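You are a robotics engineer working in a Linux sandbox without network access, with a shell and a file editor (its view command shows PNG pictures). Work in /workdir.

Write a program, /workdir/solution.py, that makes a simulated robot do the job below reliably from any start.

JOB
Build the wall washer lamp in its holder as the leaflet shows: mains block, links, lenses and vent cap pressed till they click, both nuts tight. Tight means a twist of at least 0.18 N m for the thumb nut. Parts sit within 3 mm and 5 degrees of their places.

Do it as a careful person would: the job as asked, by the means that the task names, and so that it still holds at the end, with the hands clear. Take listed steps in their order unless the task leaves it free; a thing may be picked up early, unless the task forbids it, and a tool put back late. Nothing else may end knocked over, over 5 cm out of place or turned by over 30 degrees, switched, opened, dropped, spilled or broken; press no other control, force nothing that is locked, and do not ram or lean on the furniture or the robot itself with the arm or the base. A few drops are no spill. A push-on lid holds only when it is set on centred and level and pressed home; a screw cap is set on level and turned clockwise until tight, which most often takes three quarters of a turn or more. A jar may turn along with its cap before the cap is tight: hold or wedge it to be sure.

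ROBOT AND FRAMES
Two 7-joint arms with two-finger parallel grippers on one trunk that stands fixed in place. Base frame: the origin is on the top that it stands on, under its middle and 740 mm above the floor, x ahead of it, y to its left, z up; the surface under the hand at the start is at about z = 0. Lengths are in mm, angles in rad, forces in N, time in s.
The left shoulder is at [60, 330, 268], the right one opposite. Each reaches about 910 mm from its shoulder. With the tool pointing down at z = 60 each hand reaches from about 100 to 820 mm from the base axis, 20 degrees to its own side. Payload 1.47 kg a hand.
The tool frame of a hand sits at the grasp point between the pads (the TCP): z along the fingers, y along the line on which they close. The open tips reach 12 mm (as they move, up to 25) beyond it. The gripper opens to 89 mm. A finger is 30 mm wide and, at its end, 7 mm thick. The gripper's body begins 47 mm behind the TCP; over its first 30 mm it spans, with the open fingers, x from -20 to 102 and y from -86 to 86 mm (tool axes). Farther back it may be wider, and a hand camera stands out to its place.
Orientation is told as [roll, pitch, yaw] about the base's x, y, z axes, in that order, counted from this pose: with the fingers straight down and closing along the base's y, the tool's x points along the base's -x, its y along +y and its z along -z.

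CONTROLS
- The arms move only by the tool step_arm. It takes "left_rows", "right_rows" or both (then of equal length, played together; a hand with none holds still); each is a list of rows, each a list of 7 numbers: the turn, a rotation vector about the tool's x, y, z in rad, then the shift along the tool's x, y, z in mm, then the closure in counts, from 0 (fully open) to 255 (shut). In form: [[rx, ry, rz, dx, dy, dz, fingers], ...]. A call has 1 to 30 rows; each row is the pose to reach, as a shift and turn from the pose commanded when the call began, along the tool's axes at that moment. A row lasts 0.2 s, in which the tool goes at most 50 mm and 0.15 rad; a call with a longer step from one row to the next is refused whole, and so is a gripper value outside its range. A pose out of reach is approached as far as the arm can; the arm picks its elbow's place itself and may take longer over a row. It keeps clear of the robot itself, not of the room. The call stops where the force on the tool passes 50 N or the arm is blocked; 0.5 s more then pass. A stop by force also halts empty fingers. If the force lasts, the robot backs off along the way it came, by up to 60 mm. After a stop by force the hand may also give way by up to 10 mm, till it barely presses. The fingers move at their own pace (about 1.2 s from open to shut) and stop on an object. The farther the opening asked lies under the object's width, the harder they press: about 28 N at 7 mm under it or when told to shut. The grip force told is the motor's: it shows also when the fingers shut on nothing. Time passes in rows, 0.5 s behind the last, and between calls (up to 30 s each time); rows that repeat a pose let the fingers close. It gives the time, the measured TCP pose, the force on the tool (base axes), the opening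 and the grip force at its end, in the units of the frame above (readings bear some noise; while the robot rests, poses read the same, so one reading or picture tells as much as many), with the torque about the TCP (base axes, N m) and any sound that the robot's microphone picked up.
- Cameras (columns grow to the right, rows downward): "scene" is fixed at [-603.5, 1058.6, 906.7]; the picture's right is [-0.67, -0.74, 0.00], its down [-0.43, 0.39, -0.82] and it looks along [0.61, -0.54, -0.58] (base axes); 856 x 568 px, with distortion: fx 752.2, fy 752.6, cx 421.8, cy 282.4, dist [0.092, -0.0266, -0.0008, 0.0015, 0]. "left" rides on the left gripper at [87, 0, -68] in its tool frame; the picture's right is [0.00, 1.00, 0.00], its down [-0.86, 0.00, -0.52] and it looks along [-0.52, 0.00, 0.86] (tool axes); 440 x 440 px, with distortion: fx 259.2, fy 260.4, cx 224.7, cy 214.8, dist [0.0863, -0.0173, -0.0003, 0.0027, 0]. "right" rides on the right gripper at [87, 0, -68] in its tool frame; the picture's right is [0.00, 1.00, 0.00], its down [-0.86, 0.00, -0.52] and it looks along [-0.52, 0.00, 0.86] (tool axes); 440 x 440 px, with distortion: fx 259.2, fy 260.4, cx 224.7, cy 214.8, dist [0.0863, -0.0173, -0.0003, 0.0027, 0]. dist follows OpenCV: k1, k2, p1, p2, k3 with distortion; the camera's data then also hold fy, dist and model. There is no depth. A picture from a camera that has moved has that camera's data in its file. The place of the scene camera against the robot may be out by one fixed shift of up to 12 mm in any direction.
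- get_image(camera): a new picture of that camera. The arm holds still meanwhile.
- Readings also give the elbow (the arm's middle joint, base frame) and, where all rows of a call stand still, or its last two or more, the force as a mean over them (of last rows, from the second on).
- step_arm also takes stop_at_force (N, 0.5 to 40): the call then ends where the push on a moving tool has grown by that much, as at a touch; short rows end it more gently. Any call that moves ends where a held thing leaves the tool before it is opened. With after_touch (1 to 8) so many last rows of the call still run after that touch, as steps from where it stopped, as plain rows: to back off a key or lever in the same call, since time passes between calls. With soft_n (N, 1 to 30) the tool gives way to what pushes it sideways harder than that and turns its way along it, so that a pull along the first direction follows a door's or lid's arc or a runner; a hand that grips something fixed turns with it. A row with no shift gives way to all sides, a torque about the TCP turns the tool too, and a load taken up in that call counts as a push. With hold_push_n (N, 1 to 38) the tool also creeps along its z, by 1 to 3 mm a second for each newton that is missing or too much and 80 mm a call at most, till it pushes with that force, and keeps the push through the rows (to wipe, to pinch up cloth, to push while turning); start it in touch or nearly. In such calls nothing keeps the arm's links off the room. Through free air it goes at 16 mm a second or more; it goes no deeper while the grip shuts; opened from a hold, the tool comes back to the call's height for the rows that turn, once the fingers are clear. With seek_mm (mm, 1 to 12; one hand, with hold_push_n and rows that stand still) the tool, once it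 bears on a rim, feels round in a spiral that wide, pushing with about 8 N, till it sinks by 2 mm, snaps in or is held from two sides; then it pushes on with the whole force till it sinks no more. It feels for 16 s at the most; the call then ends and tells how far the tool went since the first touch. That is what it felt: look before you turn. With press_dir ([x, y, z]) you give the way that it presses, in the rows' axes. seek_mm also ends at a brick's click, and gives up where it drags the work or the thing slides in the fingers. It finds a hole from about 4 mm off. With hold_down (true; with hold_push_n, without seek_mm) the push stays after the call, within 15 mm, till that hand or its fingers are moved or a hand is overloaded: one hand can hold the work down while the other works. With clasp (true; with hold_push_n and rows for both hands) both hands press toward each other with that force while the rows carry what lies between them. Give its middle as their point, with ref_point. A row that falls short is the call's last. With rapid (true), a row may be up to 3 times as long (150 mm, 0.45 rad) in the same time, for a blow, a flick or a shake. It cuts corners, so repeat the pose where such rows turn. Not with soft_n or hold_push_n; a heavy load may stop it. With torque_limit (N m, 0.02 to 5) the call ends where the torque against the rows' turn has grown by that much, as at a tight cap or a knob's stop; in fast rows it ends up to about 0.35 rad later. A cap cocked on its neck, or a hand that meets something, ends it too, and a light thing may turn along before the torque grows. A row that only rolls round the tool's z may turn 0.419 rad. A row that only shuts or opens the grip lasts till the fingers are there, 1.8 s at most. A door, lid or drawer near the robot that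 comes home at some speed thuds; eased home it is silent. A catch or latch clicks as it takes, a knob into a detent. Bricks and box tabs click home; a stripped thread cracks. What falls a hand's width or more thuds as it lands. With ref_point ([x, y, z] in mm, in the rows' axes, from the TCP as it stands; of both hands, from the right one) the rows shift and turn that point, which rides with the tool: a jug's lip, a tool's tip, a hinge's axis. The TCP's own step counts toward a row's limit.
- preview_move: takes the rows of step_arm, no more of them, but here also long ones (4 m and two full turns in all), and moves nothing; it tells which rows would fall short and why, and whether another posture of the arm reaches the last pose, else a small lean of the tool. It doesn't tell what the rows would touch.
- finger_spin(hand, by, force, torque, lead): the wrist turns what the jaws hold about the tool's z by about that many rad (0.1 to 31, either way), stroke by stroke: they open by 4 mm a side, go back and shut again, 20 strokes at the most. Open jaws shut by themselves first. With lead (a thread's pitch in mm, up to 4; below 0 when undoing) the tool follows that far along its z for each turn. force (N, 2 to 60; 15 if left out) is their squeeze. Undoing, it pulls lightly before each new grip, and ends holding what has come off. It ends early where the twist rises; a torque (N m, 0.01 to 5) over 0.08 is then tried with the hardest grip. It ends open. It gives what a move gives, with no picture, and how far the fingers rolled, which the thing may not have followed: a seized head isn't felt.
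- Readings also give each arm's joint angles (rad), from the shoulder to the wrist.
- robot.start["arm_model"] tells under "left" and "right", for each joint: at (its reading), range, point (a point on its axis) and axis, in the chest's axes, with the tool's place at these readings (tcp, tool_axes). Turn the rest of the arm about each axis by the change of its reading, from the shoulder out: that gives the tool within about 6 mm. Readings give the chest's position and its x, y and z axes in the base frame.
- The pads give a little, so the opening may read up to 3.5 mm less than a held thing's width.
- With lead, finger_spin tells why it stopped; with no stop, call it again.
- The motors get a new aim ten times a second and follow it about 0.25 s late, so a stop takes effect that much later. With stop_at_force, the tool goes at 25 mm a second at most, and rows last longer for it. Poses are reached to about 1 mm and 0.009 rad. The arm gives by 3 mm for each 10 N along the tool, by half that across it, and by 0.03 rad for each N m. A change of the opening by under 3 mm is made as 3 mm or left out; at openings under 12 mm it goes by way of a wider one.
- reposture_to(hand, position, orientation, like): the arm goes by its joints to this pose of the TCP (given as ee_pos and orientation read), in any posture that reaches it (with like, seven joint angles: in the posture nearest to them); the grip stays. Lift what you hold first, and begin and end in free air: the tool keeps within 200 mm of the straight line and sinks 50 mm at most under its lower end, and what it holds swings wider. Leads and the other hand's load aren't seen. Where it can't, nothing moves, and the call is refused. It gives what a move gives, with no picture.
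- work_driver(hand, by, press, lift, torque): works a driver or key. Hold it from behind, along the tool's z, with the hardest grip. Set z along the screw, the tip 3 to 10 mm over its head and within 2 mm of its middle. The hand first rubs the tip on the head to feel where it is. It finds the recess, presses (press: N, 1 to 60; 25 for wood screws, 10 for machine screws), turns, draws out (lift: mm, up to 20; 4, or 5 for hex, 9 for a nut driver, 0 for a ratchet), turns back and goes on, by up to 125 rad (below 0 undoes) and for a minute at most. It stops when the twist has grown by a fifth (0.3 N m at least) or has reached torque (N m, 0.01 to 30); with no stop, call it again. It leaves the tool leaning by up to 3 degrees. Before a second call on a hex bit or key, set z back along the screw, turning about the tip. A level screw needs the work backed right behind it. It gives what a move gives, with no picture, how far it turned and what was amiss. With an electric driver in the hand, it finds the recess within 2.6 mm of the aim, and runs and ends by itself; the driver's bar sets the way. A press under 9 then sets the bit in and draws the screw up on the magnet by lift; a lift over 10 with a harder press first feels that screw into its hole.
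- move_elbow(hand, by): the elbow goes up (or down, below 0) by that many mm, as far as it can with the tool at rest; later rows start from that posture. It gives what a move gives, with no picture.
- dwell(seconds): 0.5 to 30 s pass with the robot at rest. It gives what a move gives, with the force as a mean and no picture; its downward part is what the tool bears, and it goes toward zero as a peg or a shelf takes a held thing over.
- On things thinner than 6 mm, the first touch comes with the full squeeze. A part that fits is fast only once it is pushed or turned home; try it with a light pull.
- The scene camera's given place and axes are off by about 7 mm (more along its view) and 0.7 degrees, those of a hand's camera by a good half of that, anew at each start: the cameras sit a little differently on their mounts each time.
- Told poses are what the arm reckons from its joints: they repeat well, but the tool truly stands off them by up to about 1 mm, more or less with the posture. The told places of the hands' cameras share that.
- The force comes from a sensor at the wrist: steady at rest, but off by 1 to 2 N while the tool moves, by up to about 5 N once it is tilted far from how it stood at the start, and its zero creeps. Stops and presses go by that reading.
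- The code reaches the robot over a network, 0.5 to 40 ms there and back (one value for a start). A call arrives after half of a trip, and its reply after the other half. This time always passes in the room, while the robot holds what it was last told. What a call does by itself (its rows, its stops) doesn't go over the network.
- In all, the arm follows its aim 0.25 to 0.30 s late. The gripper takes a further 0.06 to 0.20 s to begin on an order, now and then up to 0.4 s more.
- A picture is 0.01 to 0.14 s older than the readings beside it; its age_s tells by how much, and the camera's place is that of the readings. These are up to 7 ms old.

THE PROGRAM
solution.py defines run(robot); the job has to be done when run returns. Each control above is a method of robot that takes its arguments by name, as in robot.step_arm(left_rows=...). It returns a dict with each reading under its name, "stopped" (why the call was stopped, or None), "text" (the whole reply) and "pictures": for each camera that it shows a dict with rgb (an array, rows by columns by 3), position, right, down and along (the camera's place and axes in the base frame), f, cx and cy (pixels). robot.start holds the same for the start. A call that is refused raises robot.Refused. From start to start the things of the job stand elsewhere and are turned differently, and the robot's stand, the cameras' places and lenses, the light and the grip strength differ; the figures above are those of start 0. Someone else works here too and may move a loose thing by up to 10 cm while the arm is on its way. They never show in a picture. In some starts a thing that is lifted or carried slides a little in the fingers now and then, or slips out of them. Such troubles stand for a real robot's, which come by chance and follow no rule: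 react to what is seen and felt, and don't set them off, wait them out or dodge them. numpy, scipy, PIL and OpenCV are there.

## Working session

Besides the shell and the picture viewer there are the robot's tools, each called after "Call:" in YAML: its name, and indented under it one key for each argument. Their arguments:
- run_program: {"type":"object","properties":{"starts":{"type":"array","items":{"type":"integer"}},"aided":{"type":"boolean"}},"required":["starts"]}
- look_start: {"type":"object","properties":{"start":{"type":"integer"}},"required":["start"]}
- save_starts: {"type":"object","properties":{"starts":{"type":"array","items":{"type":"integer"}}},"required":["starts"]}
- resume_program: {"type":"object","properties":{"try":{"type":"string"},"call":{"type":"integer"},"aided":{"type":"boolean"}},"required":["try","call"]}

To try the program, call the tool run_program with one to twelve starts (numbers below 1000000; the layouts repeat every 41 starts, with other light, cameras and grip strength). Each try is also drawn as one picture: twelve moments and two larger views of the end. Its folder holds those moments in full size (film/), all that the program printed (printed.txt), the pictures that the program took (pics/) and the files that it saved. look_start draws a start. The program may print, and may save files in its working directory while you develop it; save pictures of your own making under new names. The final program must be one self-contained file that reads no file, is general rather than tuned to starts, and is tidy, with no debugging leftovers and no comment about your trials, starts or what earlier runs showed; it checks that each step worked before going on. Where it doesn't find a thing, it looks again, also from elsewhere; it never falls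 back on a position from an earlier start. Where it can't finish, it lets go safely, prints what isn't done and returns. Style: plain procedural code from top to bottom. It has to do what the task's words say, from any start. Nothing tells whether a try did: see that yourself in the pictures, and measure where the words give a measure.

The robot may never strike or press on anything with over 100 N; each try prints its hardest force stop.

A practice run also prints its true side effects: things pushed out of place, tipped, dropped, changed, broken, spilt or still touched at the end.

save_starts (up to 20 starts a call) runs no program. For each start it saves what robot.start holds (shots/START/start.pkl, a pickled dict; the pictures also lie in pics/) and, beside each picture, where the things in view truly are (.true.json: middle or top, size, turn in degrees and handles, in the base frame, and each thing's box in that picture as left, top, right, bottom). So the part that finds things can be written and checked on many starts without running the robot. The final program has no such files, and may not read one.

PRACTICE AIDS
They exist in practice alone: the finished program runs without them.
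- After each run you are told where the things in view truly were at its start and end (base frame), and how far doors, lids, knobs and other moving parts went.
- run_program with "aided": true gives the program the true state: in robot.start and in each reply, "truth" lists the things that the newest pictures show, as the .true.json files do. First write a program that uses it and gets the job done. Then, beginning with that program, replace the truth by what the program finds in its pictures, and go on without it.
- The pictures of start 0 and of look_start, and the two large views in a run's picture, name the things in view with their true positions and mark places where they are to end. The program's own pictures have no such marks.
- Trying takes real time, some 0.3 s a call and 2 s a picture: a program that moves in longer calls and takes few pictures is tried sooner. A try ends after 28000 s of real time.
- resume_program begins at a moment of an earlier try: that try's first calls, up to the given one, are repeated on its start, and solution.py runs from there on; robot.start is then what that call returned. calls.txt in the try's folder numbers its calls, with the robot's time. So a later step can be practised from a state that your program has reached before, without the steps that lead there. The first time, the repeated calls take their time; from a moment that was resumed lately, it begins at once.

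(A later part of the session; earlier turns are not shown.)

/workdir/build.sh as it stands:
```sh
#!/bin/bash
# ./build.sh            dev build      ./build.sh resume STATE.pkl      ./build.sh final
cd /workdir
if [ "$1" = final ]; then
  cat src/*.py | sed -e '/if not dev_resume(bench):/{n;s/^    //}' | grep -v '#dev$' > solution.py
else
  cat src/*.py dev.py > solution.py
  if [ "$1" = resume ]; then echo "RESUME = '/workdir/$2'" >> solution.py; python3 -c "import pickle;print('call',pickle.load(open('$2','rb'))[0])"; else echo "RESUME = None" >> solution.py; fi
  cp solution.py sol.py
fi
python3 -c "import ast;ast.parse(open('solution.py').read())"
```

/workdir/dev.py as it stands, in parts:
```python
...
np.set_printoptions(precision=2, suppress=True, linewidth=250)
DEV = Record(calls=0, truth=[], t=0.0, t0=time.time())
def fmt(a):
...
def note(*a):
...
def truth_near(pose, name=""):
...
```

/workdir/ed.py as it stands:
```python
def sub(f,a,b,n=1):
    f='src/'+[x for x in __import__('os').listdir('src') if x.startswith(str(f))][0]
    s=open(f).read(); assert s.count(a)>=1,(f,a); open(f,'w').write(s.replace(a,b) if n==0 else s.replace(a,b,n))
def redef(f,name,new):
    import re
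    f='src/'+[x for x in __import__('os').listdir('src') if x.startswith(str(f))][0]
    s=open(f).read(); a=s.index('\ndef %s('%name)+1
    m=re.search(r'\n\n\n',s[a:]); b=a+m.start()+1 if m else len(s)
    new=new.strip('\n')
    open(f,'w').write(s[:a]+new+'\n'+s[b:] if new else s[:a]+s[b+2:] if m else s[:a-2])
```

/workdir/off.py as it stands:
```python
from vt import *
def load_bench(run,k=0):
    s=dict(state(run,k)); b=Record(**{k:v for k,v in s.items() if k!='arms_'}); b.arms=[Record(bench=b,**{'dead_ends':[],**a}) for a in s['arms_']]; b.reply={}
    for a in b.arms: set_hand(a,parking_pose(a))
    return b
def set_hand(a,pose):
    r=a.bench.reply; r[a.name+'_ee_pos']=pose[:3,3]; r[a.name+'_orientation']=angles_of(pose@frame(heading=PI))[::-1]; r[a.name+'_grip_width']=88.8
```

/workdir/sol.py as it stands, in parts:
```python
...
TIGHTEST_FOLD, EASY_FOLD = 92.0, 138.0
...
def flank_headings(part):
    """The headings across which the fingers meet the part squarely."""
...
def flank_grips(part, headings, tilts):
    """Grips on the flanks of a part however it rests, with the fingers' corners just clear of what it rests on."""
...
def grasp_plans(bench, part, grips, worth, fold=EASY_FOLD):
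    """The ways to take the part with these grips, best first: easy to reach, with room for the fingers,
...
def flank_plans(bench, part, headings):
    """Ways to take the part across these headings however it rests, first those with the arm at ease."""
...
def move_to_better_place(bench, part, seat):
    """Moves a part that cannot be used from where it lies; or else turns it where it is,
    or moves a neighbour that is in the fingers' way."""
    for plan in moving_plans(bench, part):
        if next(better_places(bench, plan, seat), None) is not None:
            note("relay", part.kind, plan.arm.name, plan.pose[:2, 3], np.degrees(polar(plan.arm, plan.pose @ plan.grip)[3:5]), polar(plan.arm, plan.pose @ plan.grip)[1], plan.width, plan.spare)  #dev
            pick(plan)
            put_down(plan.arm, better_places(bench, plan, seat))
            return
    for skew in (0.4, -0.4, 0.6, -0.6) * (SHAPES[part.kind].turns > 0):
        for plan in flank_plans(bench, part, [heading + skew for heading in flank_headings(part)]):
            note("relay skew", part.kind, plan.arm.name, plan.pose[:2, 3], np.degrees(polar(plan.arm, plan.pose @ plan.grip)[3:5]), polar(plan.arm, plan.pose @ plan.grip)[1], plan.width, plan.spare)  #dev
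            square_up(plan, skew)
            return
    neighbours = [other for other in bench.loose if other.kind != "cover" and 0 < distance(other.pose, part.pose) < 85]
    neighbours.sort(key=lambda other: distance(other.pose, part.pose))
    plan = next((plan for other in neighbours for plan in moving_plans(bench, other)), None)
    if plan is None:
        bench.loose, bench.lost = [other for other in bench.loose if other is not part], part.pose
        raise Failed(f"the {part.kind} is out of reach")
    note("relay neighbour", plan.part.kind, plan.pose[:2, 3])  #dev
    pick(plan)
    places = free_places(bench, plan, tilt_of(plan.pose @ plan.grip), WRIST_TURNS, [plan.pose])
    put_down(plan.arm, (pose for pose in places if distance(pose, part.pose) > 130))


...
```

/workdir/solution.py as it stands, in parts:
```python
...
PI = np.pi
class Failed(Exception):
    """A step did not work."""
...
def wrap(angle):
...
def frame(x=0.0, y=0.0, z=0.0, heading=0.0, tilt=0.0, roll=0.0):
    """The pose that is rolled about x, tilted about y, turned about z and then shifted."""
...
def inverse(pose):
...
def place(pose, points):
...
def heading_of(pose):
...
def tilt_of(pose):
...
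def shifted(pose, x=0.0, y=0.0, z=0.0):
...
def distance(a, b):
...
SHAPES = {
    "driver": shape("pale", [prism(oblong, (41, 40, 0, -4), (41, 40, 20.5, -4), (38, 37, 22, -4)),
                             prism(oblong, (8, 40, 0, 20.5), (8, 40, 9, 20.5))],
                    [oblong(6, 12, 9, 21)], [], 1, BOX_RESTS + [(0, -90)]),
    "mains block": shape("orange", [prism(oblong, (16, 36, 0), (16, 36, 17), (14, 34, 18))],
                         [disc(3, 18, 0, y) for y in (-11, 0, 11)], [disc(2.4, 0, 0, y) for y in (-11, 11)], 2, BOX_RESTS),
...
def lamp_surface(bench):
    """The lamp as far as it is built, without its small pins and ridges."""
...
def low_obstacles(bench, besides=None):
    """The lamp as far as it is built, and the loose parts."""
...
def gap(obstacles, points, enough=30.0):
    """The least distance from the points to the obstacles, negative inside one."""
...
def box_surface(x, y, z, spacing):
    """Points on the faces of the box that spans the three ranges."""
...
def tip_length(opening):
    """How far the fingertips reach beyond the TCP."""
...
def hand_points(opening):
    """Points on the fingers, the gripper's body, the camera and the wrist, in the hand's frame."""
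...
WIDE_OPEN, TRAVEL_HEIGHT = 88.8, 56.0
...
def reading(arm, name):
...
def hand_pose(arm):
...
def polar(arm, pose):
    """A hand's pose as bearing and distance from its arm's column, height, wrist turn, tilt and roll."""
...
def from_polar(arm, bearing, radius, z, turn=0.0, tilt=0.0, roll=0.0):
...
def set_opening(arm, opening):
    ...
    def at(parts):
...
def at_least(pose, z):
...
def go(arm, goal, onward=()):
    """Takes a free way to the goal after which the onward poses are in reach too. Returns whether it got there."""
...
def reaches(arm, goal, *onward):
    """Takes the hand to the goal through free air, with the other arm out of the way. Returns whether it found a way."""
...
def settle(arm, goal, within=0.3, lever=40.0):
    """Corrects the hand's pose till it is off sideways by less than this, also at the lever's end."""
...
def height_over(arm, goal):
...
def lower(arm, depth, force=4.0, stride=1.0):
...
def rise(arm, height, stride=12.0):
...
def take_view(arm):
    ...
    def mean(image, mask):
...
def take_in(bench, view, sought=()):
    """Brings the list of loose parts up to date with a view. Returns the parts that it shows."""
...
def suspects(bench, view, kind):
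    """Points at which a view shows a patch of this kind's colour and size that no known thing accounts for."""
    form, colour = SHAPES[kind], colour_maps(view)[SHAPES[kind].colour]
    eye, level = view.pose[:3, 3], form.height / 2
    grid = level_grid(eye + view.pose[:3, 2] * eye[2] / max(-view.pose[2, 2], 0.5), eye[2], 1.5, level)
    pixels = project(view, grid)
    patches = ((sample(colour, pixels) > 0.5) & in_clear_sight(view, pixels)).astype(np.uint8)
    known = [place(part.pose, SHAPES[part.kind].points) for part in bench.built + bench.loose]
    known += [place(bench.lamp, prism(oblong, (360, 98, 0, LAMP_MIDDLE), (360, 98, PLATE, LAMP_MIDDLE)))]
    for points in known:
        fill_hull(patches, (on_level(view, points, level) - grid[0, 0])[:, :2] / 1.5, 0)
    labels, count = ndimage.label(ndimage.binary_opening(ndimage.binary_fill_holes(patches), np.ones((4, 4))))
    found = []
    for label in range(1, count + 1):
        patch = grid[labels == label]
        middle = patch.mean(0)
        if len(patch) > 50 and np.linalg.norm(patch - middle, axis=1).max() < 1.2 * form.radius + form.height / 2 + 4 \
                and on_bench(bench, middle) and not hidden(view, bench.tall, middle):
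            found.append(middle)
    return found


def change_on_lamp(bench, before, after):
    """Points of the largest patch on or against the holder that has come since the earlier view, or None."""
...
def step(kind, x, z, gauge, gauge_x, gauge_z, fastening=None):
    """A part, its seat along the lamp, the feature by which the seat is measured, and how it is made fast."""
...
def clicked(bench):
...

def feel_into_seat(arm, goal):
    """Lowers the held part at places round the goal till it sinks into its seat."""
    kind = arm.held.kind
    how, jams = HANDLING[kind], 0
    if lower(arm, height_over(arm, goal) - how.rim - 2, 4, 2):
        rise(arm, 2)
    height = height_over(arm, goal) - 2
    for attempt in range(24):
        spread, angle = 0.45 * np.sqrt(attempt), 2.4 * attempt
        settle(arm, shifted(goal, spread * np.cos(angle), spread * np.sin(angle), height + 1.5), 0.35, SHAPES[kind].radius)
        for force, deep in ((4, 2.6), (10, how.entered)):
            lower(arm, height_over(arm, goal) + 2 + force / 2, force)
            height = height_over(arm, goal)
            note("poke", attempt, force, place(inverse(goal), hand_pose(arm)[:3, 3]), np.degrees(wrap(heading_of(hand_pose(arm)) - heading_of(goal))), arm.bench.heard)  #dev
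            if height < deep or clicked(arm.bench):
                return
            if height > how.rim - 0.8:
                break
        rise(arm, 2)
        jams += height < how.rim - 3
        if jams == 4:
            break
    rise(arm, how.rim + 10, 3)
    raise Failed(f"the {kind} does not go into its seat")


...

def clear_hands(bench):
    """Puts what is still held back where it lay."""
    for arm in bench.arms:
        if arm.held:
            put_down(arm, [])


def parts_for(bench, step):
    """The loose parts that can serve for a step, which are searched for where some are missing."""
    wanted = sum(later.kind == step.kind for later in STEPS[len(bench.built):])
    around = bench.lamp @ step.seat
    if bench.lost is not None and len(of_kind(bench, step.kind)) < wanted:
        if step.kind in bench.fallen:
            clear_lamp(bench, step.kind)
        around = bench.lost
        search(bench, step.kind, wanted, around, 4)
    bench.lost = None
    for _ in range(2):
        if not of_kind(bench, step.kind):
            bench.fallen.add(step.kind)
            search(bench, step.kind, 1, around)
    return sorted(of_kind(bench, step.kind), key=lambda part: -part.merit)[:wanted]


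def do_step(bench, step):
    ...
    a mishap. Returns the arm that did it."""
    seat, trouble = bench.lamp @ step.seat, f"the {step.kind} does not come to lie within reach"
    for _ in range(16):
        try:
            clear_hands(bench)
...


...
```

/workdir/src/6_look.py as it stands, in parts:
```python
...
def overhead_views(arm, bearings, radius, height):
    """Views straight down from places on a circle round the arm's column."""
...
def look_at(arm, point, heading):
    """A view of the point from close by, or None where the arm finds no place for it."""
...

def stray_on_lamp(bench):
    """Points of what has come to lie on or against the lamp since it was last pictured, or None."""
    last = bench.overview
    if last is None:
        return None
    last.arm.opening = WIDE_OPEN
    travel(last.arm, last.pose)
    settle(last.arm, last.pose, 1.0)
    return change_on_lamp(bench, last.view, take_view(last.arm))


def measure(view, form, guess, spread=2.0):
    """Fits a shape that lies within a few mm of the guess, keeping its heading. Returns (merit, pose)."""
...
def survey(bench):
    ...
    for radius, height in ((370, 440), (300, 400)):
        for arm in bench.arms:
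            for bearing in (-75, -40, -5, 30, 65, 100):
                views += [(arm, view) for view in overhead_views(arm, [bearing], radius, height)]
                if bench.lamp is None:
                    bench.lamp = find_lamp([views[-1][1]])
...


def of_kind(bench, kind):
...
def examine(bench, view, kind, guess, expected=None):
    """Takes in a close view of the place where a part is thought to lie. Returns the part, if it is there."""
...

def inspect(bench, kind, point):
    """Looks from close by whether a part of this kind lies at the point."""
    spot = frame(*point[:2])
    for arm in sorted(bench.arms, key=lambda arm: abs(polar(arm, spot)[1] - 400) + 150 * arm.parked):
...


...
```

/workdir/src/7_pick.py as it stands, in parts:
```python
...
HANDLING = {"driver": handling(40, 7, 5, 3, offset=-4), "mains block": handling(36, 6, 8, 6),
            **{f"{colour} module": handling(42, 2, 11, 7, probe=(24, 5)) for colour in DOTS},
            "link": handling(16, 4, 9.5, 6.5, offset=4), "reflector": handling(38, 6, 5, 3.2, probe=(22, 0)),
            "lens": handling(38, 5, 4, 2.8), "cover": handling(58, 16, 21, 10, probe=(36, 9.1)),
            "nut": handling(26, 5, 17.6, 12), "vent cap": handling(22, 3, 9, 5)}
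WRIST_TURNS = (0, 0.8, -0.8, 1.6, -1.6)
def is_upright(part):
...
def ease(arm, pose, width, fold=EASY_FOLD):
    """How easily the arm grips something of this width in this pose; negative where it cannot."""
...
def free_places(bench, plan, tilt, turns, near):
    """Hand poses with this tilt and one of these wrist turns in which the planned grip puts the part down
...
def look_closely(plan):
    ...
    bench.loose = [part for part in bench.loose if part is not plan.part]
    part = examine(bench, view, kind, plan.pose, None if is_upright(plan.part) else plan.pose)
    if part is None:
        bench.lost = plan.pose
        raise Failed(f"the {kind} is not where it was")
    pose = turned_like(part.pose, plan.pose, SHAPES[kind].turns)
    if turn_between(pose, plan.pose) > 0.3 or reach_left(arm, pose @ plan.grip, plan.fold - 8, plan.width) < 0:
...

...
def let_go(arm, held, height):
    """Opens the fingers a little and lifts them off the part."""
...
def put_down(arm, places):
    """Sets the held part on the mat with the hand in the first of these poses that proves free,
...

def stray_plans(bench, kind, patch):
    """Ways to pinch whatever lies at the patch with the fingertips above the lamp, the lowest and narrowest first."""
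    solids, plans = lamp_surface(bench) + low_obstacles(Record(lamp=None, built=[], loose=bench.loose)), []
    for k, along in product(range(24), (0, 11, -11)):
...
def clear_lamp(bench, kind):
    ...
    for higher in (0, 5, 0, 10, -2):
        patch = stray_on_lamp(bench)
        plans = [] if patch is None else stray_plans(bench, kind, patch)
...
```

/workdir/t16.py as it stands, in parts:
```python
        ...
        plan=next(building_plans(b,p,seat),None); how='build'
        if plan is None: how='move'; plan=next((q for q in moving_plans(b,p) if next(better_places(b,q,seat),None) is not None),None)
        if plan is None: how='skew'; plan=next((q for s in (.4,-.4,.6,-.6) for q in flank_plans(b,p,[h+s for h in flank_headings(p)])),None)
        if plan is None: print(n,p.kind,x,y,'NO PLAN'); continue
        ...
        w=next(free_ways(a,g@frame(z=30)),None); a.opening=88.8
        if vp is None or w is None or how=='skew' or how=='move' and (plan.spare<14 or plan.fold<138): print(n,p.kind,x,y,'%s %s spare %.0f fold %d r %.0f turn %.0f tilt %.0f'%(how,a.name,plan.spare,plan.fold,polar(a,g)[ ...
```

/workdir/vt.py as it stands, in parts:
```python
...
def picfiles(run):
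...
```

```bash
cd /workdir && cat > e.py <<'EOF'
from ed import *
redef(7,'flank_plans','')
redef(7,'moving_plans','''
def moving_plans(bench, part, skew=0.0):
    """The best few ways to take the part however it rests, with the fingers square to it or askew by an angle."""
    headings = [heading + skew for heading in flank_headings(part)]
    grips = flank_grips(part, headings, (0, 0.13, 0.26, 0.4, 0.52, 0.7, -0.26, -0.4, -0.52, -0.7))
    return islice(grasp_plans(bench, part, grips, lambda arm, grip, width: 70 - np.hypot(*grip[:2, 3]), TIGHTEST_FOLD + 14), 10)
''')
sub(7,'flank_plans(bench, part, [heading + skew for heading in flank_headings(part)])','moving_plans(bench, part, skew)')
EOF
python3 e.py; ./build.sh; sed -i 's/flank_plans(b,p,\[h+s for h in flank_headings(p)\])/moving_plans(b,p,s)/; s/plan.spare<14 or plan.fold<138/plan.spare<20 or tilt_of(g)<-0.01/' t16.py; (timeout 560 python3 t16.py 0 > o0.txt &  timeout 560 python3 t16.py 1 > o1.txt; wait); sort -n o0.txt o1.txt | cut -c1-140 | head -30; echo; grep -nE "gauge|gripped|hover|poke|TROUBLE|put|check" runs/027_start23/log.txt | sed -n 1,100p | cut -c1-170 | awk '!/poke/ || / poke (0|1|2|3|5|8|13|21) /' | head -44
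```

```text
4 link 113.0 264.0 move left spare 9 fold 106 r 99 turn -1 tilt 23
10 lens 75.0 -223.0 move left spare 30 fold 106 r 545 turn -2 tilt -30
17 red module 185.0 367.0 move right spare 23 fold 106 r 701 turn 55 tilt -30
19 link 147.0 364.0 move left spare 16 fold 106 r 107 turn 15 tilt 23
28 mains block 165.0 219.0 move right spare 50 fold 106 r 557 turn 14 tilt -30
29 red module 115.0 -219.0 move left spare 44 fold 106 r 543 turn -11 tilt -30
31 red module 157.0 400.0 move left spare 1 fold 106 r 116 turn -6 tilt 15
34 lens 148.0 -284.0 move right spare 20 fold 106 r 106 turn -5 tilt 23
37 red module 160.0 229.0 move right spare 44 fold 106 r 567 turn 17 tilt -30
37 red module 95.0 416.0 move left spare 8 fold 106 r 106 turn 23 tilt 23

6:79 128 checkpoint 0 real 230
8:82 132 gauge post 0.63 [0.6  1.98 0.  ] 
11:94 146 gripped 40.00 22.80 [-0.14 -0.12 -0.39] | off [-1.   0.1  0. ] turn -0 tilt 0
12:101 154 hover 0 (0 0 0) 0 | off [ 0.1  0.6 -3.1] turn 0 tilt 1
13:107 163 poke 0 4 [-0.44 -0.28  3.98] 0.03 
14:108 165 poke 0 10 [-0.24 -0.49  3.98] 0.03 
15:115 172 poke 1 4 [0.77 0.2  4.08] 0.32 
16:116 174 poke 1 10 [ 0.66 -0.5   3.78] 0.15 
17:120 178 poke 2 4 [-0.44 -0.38  3.68] -0.14 
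18:121 180 poke 2 10 [-0.44 -0.38  3.68] -0.14 
19:124 183 poke 3 4 [ 0.56 -0.5   3.58] -0.14 
20:125 184 poke 3 10 [ 0.66 -0.7   3.48] -0.31 
23:139 199 poke 5 4 [-0.54 -0.68  3.88] 0.15 
24:140 201 poke 5 10 [-0.55 -1.18  3.38] -0.25 
28:154 216 poke 8 4 [ 1.25 -0.91  3.38] 0.15 
29:155 218 poke 8 10 [ 0.84 -1.5   3.68] 0.03 
34:186 247 poke 13 4 [-0.57 -2.28  9.78] -0.19 
46:236 303 poke 21 4 [ 0.14 -1.59  3.78] -0.25 
47:237 304 poke 21 10 [ 0.24 -1.49  3.68] 0.03 
51:254 322 TROUBLE the driver does not go into its seat
52:259 333 put [ 0.7 -0.3  3.6] [-1.41  0.23] [-0.42 -0.09  0.13  2.82  0.02  0.41 -0.03]
54:265 340 gauge post 0.61 [0.38 1.69 0.  ] 
57:277 354 gripped 40.00 22.50 [ 0.27 -0.01  0.43] | off [-1. -0.  0.] turn 0 tilt 0
58:283 361 hover 0 (0 0 0) 0 | off [-0.3  1.  -9.7] turn -0 tilt 2 SLIP
59:287 368 poke 0 4 [ 0.15  0.12 10.5 ] 0.15 
60:290 371 poke 1 4 [-0.16 -0.38 10.8 ] -0.37 
61:295 376 poke 2 4 [-0.66 -0.17 10.8 ] 0.09 
62:298 379 poke 3 4 [ 0.64 -0.79 10.5 ] 0.15 
64:312 394 poke 5 4 [-0.77 -0.97 10.7 ] -0.08 
67:328 410 poke 8 4 [ 0.52 -1.69 10.9 ] -0.25 
72:359 442 poke 13 4 [-0.47 -1.27 10.6 ] 0.32 
80:408 492 poke 21 4 [ 0.32 -2.09 13.6 ] -0.37 
83:424 508 TROUBLE the driver does not go into its seat
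84:429 518 put [ 0.3  0.  10.6] [-0.45 -0.  ] [-0.43 -0.12  0.13  2.81  0.04  0.45 -0.04]
86:435 525 gauge post 0.64 [1.76 1.42 0.  ] 
89:448 540 gripped 40.00 23.30 [-0.21  0.42 -0.08] | off [-2.1  0.1  0. ] turn -1 tilt 0
90:454 547 hover 0 (0 0 0) 0 | off [-1.1  0.5  0.5] turn 0 tilt 0
91:456 553 poke 0 4 [-0.24 -0.33 -0.11] -0.19 
93:463 562 check driver True | off [-0.4  0.8  0. ] turn 0 tilt 0
95:469 571 checkpoint 1 real 543
98:475 580 gauge pins 0.68 [0.46 2.95 0.  ] 
101:487 595 gripped 35.80 22.80 [ 0.1   0.01 -0.15] | off [ 1.4 -0.  -0. ] turn -1 tilt 0
102:494 605 hover 0 (0 0 0) 0 | off [0.7 0.4 0. ] turn -1 tilt 1
103:498 611 poke 0 4 [-0.15  0.24  9.1 ] 0.23 
```

```bash
cd /workdir && awk '/plan vent cap/{f=1} f' runs/027_start37/log.txt | grep -E "gauge|gripped|hover|poke|TROUBLE|put|check|press|top" | cut -c1-130 | awk '!/poke/ || / poke (0|1|2|3|4|5|8|13|17|21) /' | head -34; echo; grep -B3 -A4 "6.5\] turn" runs/027_start13/log.txt | cut -c1-150; echo; sed -n '/^211 304 DROP/,/^335 498 DROP/p' runs/027_start10/log.txt | grep -vE "gauge|pregrasp|!!" | cut -c1-210
```

```text
864 1517 gauge spigot 0.75 [-0.14  0.96  0.  ] 
876 1532 gripped 21.60 27.50 [-0.1   0.49  0.02] 
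881 1539 hover 0 (0 0 0) 0 
885 1545 poke 0 4 [ 0.39  0.44 14.6 ] -0.18 
891 1551 poke 1 4 [-0.31  0.04 14.7 ] 0.39 
898 1558 poke 2 4 [ 0.49  0.54 14.6 ] -0.07 
905 1566 poke 3 4 [-1.21  1.15 14.5 ] 0.39 
908 1569 poke 4 4 [ 0.49  0.14 14.4 ] -0.13 
914 1576 poke 5 4 [ 0.49  1.04 14.5 ] -0.13 
931 1593 poke 8 4 [-0.11  1.64 14.8 ] 0.39 
963 1628 poke 13 4 [ 0.89  1.94 14.5 ] 0.39 
983 1649 poke 17 4 [-0.52 -1.56 14.7 ] -0.13 
1008 1676 poke 21 4 [ 0.19  2.64 14.3 ] -0.13 
1021 1690 TROUBLE the vent cap does not go into its seat
1025 1700 put [-0.2  0.7  5.4] [2.36 0.23] [ 0.74  0.63  0.08  1.76 -0.06  0.77  0.08]
1031 1708 gauge spigot 0.73 [-0.13  0.86  0.  ] 
1044 1725 gripped 21.60 27.60 [-0.2   0.45  0.51] 
1049 1732 hover 0 (0 0 0) 0 
1053 1739 poke 0 4 [-0.33 -0.46  1.9 ] -0.07 
1054 1741 press 12 [285.5 289.8  93.8] heard: snap
1057 1744 check vent cap True 

567 765 looked reflector [ 129.61 -558.92] (([ 128.99 -557.08] 0.00 0.62 | off [0.4 0.9 0. ] turn 0 tilt 0)) (0.62)
573 771 pregrasp [ 0.21 -0.37] 0.77 54 25.01
576 776 gripped 37.20 27.50 [ 0.18 -0.25  0.29] | off [ 1.  -0.1  0. ] turn 0 tilt 0
583 787 hover 0 (0 0 0) 0 | off [ 0.1 -0.3  6.5] turn 0 tilt 0 SLIP
585 793 poke 0 4 [-0.14  0.42 -3.7 ] 0.03 
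590 800 top reflector [-0.32  0.42  0.59]
592 801 check reflector True | off [ 0.1 -1.1  0. ] turn 0 tilt 0
595 803 checkpoint 9 real 725

211 304 DROP red module [359.7 607.8  82.9] 34.40 stopped in row 7 (left hand): the held thing left the tool; the commanded pose is now the measured one
211 304 TROUBLE the red module left the fingers
211 304 straighten left [-0.    0.06 -0.74  2.46  0.07  0.64  0.84]
217 311 stray red module None 0
220 316 search red module 1 1 ()
220 316 == plan red module left [347.95 622.2 ] 33
227 328 identify red module ((0 0.39) (180 0.25) (90 0.13) (90 0.11))
227 328 looked red module [347.95 622.2 ] () (0.39)
227 328 TROUBLE the red module is not where it was
231 337 stray red module None 0
234 342 search red module 1 1 ()
234 342 == plan red module left [349.22 622.54] 33
234 342 straighten left [-0.17 -0.62 -0.52  2.53 -0.54  0.66  0.39]
244 357 identify red module ((0 0.38) (180 0.29) (90 0.17) (90 0.38))
244 357 looked red module [349.22 622.54] () (0.38)
244 357 TROUBLE the red module is not where it was
248 365 stray red module None 0
251 370 search red module 1 1 ()
251 370 == plan red module left [349.8  621.93] 33
251 370 straighten left [-0.31 -0.6  -0.48  2.53 -0.48  0.65  0.35]
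261 385 identify red module ((0 0.37) (180 0.31) (90 0.13) (90 0.36))
261 385 looked red module [349.8  621.93] () (0.37)
261 385 TROUBLE the red module is not where it was
265 394 stray red module None 0
269 400 search red module 1 1 ()
269 400 == plan red module left [352.46 620.66] 33
269 400 straighten left [-0.48 -0.61 -0.51  2.53 -0.54  0.66  0.4 ]
279 417 identify red module ((0 0.40) (180 0.24) (90 0.36) (90 0.34))
279 417 looked red module [352.46 620.66] () (0.40)
279 417 TROUBLE the red module is not where it was
283 426 stray red module None 0
286 430 search red module 1 1 ()
286 430 == plan red module left [349.38 622.32] 33
293 444 identify red module ((0 0.41) (180 0.30) (90 0.13) (90 0.40))
293 444 looked red module [349.38 622.32] (([351.43 622.46] 0.00 0.41 | off [2.  0.5 5. ] turn -3 tilt 11 SLIP)) (0.41)
302 455 gripped 42.00 27.70 [-0.19  0.04 -0.74] | off [ 1.6 -0.3  5. ] turn 0 tilt 11 SLIP
306 460 DROP red module [371.5 505.4  83.1] 33.20 stopped in row 10 (left hand): the held thing left the tool; the commanded pose is now the measured one
306 460 TROUBLE the red module left the fingers
306 460 straighten left [ 0.12 -0.14 -0.65  2.64 -0.14  0.62  0.77]
312 468 stray red module None 0
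315 472 search red module 1 1 ()
315 472 == plan red module left [373.93 517.73] 34
322 483 identify red module ((0 0.45) (180 0.22) (90 0.15) (90 0.19))
322 483 looked red module [373.93 517.73] (([374.92 515.11] 0.00 0.45 | off [0.5 1.2 5. ] turn 2 tilt 11 SLIP)) (0.45)
331 494 gripped 42.00 23.20 [-0.44  0.11 -0.74] | off [-0.1 -0.   5. ] turn 0 tilt 11 SLIP
335 498 DROP red module [352.4 394.4  82.5] 32.80 stopped in row 12 (left hand): the held thing left the tool; the commanded pose is now the measured one
```

```bash
cd /workdir && cat vt.py | head -60; ls runs/027_start37/pics | grep png | awk -F_ '$1>=860 || $1>=100' | tail -12; head -c 600 runs/027_start37/calls.txt
```

```text
from sol import *
import sol,geo,glob,json,time
from mont import mont
np.set_printoptions(precision=2,suppress=True,linewidth=160)
def V(f,mount=np.zeros(6)): return make_view(geo.load(f),mount)
def overlay(view,form,pose,size=300,text='',pad=1.5):
    pts,n,m=model_edges(view,form,pose); px=project(view,place(pose,pts))
    c=project(view,place(pose,[0,0,form.height/2])); r=max(np.abs(px-c).max()*pad,14) if len(px) else 40; k=size/(2*r)
    M=np.array([[k,0,size/2-k*c[0]],[0,k,size/2-k*c[1]]])
    im=cv2.warpAffine(view.rgb[:,:,::-1].clip(0,255).astype(np.uint8),M,(size,size),flags=cv2.INTER_CUBIC)
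    for p in (px-c)*k+size/2: cv2.circle(im,(int(p[0]*16),int(p[1]*16)),12,(255,0,255),-1,cv2.LINE_AA,4)
    cv2.putText(im,text,(3,size-6),0,0.45,(255,255,0),1)
    return im
import pickle,re
def state(run,k=0):
    c,s=pickle.load(open('%s/state_%02d.pkl'%(run,k),'rb')); return s
def picfiles(run):
    cs=[int(l.split()[0]) for l in open(run+'/calls.txt') if 'get_image' in l]
    fs=sorted((f for f in glob.glob(run+'/pics/*.png') if not f.split('/')[-1].startswith('000_')),key=lambda f:int(f.split('/')[-1].split('_')[0]))
    return dict(zip(cs[::-1],fs[::-1]))
def pic(run,call):
    f=picfiles(run)[call]; a=state(run,int(sorted(glob.glob(run+'/state_*'))[0][-6:-4]))['arms_'][0 if 'left' in f.split('/')[-1] else 1]
    v=V(f,a['mount']); v.arm=a
    C=np.eye(4); C[:3,:3]=np.array([[0,-1,0],[-0.8551,0,0.5184],[-0.5184,0,-0.8551]]).T; C[:3,3]=[87,0,68]
    v.hand=v.told@inverse(C); return v
873_left.png
876_left.png
882_left.png
885_left.png
891_left.png
915_left.png
918_left.png
924_left.png
927_left.png
933_left.png
936_left.png
941_left.png
1 3.6 s reposture_to
2 7.2 s reposture_to
3 7.2 s preview_move
4 12.2 s step_arm
5 12.3 s get_image
6 12.7 s preview_move
7 14.7 s step_arm
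8 14.8 s get_image
9 15.2 s preview_move
10 17.2 s step_arm
11 17.3 s get_image
12 17.3 s preview_move
13 19.3 s step_arm
14 19.4 s get_image
15 19.4 s preview_move
16 21.4 s step_arm
17 21.5 s get_image
18 21.5 s preview_move
19 23.5 s step_arm
20 23.6 s get_image
21 23.6 s preview_move
22 25.8 s step_arm
23 25.9 s preview_move
24 30.9 s step_arm
25 30.9 s get_image
26 31.0 s preview_move
27 33.0 s step_arm
28 33.0 s get_image
29 33.0 s preview_move
30 35
```

```bash
cd /workdir && cat > t17.py <<'EOF'
from vt import *
import sys
out=[]
for run,calls in (('runs/027_start37',(876,881,1049)),('runs/027_start10',(293,322))):
    P=picfiles(run)
    for c in calls:
        im=cv2.imread(P[c]); 
        out.append(cv2.resize(im[170:390,115:335] if '37' in run else im[60:360,75:375],(330,330),interpolation=cv2.INTER_CUBIC))
cv2.imwrite('v/a.png',np.hstack(out))
EOF
python3 t17.py; grep "^(293\|^(322\|^(220" runs/027_start10/truth.txt | python3 -c "
import sys,ast
for l in sys.stdin:
    c,T=ast.literal_eval(l); print(c,[(t['name'],t['centre'],t['yaw'],t['tilt'],t['foot_top_z']) for t in T if np.hypot(t['centre'][0]-360,t['centre'][1]-570)<110] if (np:=__import__('numpy')) else 0)"
```

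```text
220 [('led module', [350.0, 624.0, 12.0], -65.0, 11, [0.0, 23.0]), ('led module', [370.0, 574.0, 7.0], 136.0, 0, [0.0, 14.0]), ('bridge link', [322.0, 470.0, 7.0], 136.0, 0, [0.0, 14.0])]
293 [('led module', [350.0, 624.0, 12.0], -65.0, 11, [0.0, 23.0]), ('led module', [370.0, 574.0, 7.0], 136.0, 0, [0.0, 14.0]), ('bridge link', [322.0, 470.0, 7.0], 136.0, 0, [0.0, 14.0])]
322 [('led module', [374.0, 516.0, 12.0], -107.0, 11, [0.0, 23.0]), ('led module', [370.0, 574.0, 7.0], 136.0, 0, [0.0, 14.0]), ('bridge link', [322.0, 470.0, 7.0], 136.0, 0, [0.0, 14.0])]
```

View /workdir/v/a.png

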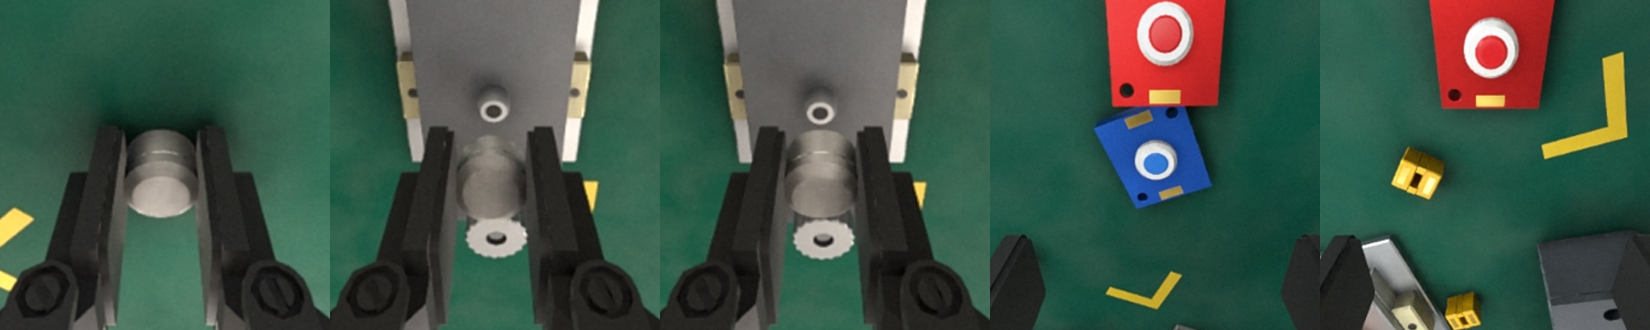

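```bash
cd /workdir && cat > e.py <<'EOF'
from ed import *
import re
sub(7,'(0, 0.13, 0.26, 0.4, 0.52, 0.7, -0.26, -0.4, -0.52, -0.7)','(0, 0.13, 0.22, 0.3, 0.4, 0.52, 0.7, -0.26, -0.4, -0.52, -0.7)')
# suspects give patches
sub(5,'"""Points at which a view shows a patch of this kind\'s colour and size that no known thing accounts for."""',
 '"""The patches of this kind\'s colour and size in a view that no known thing accounts for, each as its points."""')
sub(5,'            found.append(middle)\n','            found.append(patch)\n')
s=open('src/6_look.py').read()
i=s.index('\n\ndef inspect('); open('src/6_look.py','w').write(s[:i])
redef(6,'stray_on_lamp','''
def stray_on_lamp(bench):
    """Points of what has come to lie on or against the lamp since it was last pictured, or None."""
    last = bench.overview
    if last is None:
        return None
    last.arm.opening = WIDE_OPEN
    if not reaches(last.arm, last.pose):
        return None
    settle(last.arm, last.pose, 1.0)
    return change_on_lamp(bench, last.view, take_view(last.arm))
''')
sub(7,'''    part = examine(bench, view, kind, plan.pose, None if is_upright(plan.part) else plan.pose)
    if part is None:
        bench.lost = plan.pose
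''','''    part = examine(bench, view, kind, plan.pose, None if is_upright(plan.part) else plan.pose)
    if part is None:
        bench.lost = plan.pose
        fetch_unclear(bench, view, kind, plan.pose)
''')
s=open('src/7_pick.py').read()
i=s.index('\n\ndef stray_plans('); open('src/7_pick.py','w').write(s[:i]+'''

def put_aside(arm):
    """Sets the held part on free mat, near where it was taken from."""
    held = arm.held
    plan = Record(arm=arm, part=Record(kind=held.kind), grip=inverse(held.in_hand), width=held.width)
    put_down(arm, free_places(arm.bench, plan, tilt_of(held.origin), WRIST_TURNS, [held.origin]))


# ---------------------------------------------------------------- getting lost parts back

def stray_plans(bench, kind, patch):
    """Ways to pinch whatever lies at the patch with the fingertips above the known things, the lowest and narrowest first."""
    solids, plans = lamp_surface(bench) + low_obstacles(Record(lamp=None, built=[], loose=bench.loose)), []
    for k, along in product(range(24), (0, 11, -11)):
        turned = frame(*patch.mean(0)[:2], 0, heading_of(bench.lamp) + k * PI / 12)
        points = place(inverse(turned), patch)
        between = points[abs(points[:, 0] - along) < 15, 1]
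        if len(between) < len(patch) / 3 or np.ptp(between) > 76:
            continue
        width, middle = np.ptp(between), (between.min() + between.max()) / 2
        opening = int(min(width + 22, 86))
        sweep = box_surface((-15, 15), (-opening / 2, opening / 2), (0, 0.1), 4) + [along, middle, 0]
        for tips in np.arange(2, patch[0, 2] + 12, 2):
            grasp = turned @ frame(along, middle, tips + tip_length(width - 4))
            if gap(solids, place(shifted(turned, z=tips), sweep), 3) > 1.5 \\
                    and gap(solids + bench.tall, place(grasp, hand_points(opening)), 3) > 1.5:
                plans += [(tips + 0.5 * width + 0.4 * abs(along) + 3 * arm.parked,
                           Record(arm=arm, part=Record(kind=kind), grasp=grasp, width=width, opening=opening))
                          for arm in bench.arms if ease(arm, grasp, width, TIGHTEST_FOLD) > 0]
                break
    return [plan for _, plan in sorted(plans, key=lambda entry: entry[0])]


def fetch_stray(bench, kind, patch, higher=0):
    """Pinches what lies at the patch, unless it is fixed there, and sets it on free mat. Returns whether it did."""
    plans = stray_plans(bench, kind, patch)
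    note("stray", kind, place(inverse(bench.lamp), patch.mean(0)), len(patch), len(plans), truth_near(frame(*patch.mean(0)), kind))  #dev
    plan = next((plan for plan in plans[:4] if reaches(plan.arm, shifted(plan.grasp, z=60), plan.grasp)), None)
    if plan is None:
        return False
    arm, grasp = plan.arm, shifted(plan.grasp, z=higher)
    set_opening(arm, plan.opening)
    if lower(arm, height_over(arm, grasp), 4, 2.5):
        rise(arm, 2.5)
    set_opening(arm, 0)
    width = reading(arm, "grip_width")
    note("pinch", place(inverse(bench.lamp), hand_pose(arm)[:3, 3]), np.degrees(wrap(heading_of(grasp) - heading_of(bench.lamp))), height_over(arm, grasp), plan.width, width)  #dev
    if width < 7 or lower(arm, -7, 4, 0.5):
        set_opening(arm, plan.opening)
        rise(arm, 45)
        return False
    rise(arm, 35, 5)
    plan.width, plan.grip = reading(arm, "grip_width"), frame(z=tip_length(width) + 25)
    arm.held = held = Record(kind=kind, width=plan.width, in_hand=inverse(plan.grip), origin=shifted(grasp, z=2))
    for goal in islice(free_places(bench, plan, 0, WRIST_TURNS, [grasp]), 6):
        if go(arm, shifted(goal, z=10), [shifted(goal, z=-24)]):
            lower(arm, 34, 3, 1.6)
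            let_go(arm, held, 45)
            bench.lost = frame(*goal[:2, 3])
            view = look_at(arm, bench.lost[:3, 3] + [0, 0, 12], heading_of(goal))
            if view is not None:
                examine(bench, view, kind, bench.lost)
            return True
    return False


def fetch_unclear(bench, view, kind, spot):
    """Takes a fallen part that shows near the spot but cannot be made out, as it leans on another, to free mat."""
    patches = suspects(bench, view, kind) if kind in bench.fallen - {"cover"} else []
    for patch in patches:
        if distance(frame(*patch.mean(0)), spot) < 30:
            fetch_stray(bench, kind, patch)
            return


def clear_lamp(bench, kind):
    """Takes a part that has fallen on or against the lamp to the mat."""
    for higher in (0, 5, 0, 10, -2):
        patch = stray_on_lamp(bench)
        if patch is None or fetch_stray(bench, kind, patch, higher):
            return


def inspect(bench, kind, spot):
    """Looks from close by whether a part of this kind lies at the spot."""
    for arm in sorted(bench.arms, key=lambda arm: abs(polar(arm, spot)[1] - 400) + 150 * arm.parked):
        view = look_at(arm, spot[:3, 3] + [0, 0, 20], polar(arm, spot)[0])
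        if view is not None:
            if examine(bench, view, kind, spot) is None:
                fetch_unclear(bench, view, kind, spot)
            return


def search(bench, kind, wanted, around, tries=None):
    """Looks again from above, nearest to a place first, till so many parts of this kind are known."""
    bench.searches += 1
    shift = 12 * (bench.searches % 3 - 1)
    places = [(arm, bearing + shift, radius, height) for radius, height in ((290, 330), (470, 400))
              for arm in bench.arms for bearing in range(-90, 110, 30)]
    places.sort(key=lambda at: distance(around, from_polar(at[0], at[0].side * np.radians(at[1]), at[2], 0)))
    inspected = []
    for arm, bearing, radius, height in places[:tries]:
        if len(of_kind(bench, kind)) >= wanted:
            return
        arm.opening = WIDE_OPEN
        for view in overhead_views(arm, [bearing], radius, height):
            take_in(bench, view)
            patches = suspects(bench, view, kind) if kind in bench.fallen - {"cover"} else []
            spots = sorted((frame(*patch.mean(0)[:2]) for patch in patches), key=lambda spot: distance(around, spot))
            note("search", kind, len(of_kind(bench, kind)), wanted, [spot[:2, 3] for spot in spots])  #dev
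            for spot in spots[:3]:
                if len(of_kind(bench, kind)) < wanted and all(distance(spot, other) > 15 for other in inspected):
                    inspected.append(spot)
                    inspect(bench, kind, spot)
''')
redef(8,'feel_into_seat','''
def come_near(arm, goal, rim):
    """Lowers the held part till it is just above the rim of its seat."""
    if lower(arm, height_over(arm, goal) - rim - 2, 4, 2):
        rise(arm, 2)


def touch_down(arm, goal, force):
    """Lowers the held part till it bears with this force. Returns the hand's height over the goal."""
    if not lower(arm, height_over(arm, goal) + 2 + force / 2, force):
        lower(arm, 9, force)
    return height_over(arm, goal)


def feel_into_seat(arm, goal, attempts):
    """Lowers the held part at places round the goal till it sinks into its seat. Returns whether it did."""
    kind = arm.held.kind
    how, jams = HANDLING[kind], 0
    come_near(arm, goal, how.rim)
    height = height_over(arm, goal) - 2
    for attempt in range(attempts):
        spread, angle = 0.45 * np.sqrt(attempt), 2.4 * attempt
        settle(arm, shifted(goal, spread * np.cos(angle), spread * np.sin(angle), height + 1.5), 0.35, SHAPES[kind].radius)
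        for force, deep in ((4, 2.6), (10, how.entered)):
            height = touch_down(arm, goal, force)
            note("poke", attempt, force, place(inverse(goal), hand_pose(arm)[:3, 3]), np.degrees(wrap(heading_of(hand_pose(arm)) - heading_of(goal))), arm.bench.heard)  #dev
            if height < deep or clicked(arm.bench):
                return True
            if height > how.rim - 0.8:
                break
        rise(arm, 2)
        jams += height < how.rim - 3
        if jams == 4:
            break
    rise(arm, how.rim + 4, 3)
    return False


def feel_slide(arm, goal):
    """Sets the held part on the rim beside its seat. Returns how far it has slid down in the fingers."""
    rim = HANDLING[arm.held.kind].rim
    settle(arm, at_least(goal @ frame(0, 4.5), hand_pose(arm)[2, 3]), 0.8)
    come_near(arm, goal, rim)
    slide = touch_down(arm, goal, 4) - rim
    note("slide", arm.held.kind, slide)  #dev
    rise(arm, 4)
    return slide


def set_in_seat(arm, goal):
    """Sets the held part in its seat, allowing for a slide in the fingers."""
    held = arm.held
    if DEV.always_slide: feel_slide(arm, goal)  #dev
    if feel_into_seat(arm, goal, 1):
        return
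    slide, attempts = feel_slide(arm, goal), 24
    if abs(slide) > 2:
        goal, held.in_hand, attempts = shifted(goal, z=slide), shifted(held.in_hand, z=-slide), 6
    if not feel_into_seat(arm, goal, attempts):
        rise(arm, 8)
        raise Failed(f"the {held.kind} does not go into its seat")
''')
sub(8,'    feel_into_seat(arm, goal)\n    if step','    set_in_seat(arm, goal)\n    if step')
redef(8,'clear_hands','')
sub(8,'''            clear_hands(bench)
''','''            for arm in bench.arms:
                if arm.held:
                    put_aside(arm)
''')
sub(8,'                put_down(arm, [])\n','                put_aside(arm)\n')
sub(8,'for _ in range(16):','for _ in range(24):')
sub(8,'''        around = bench.lost
        search(bench, step.kind, wanted, around, 4)
''','''        around = bench.lost
        search(bench, step.kind, wanted, around, 4)
''')
s=open('dev.py').read().replace('DEV = Record(calls=0,','DEV = Record(always_slide=False, calls=0,'); open('dev.py','w').write(s)
EOF
python3 e.py; ./build.sh; python3 -m pyflakes solution.py 2>&1 | head; echo "DEV.always_slide = True" >> solution.py
```

```text
python3.13: No module named pyflakes
```

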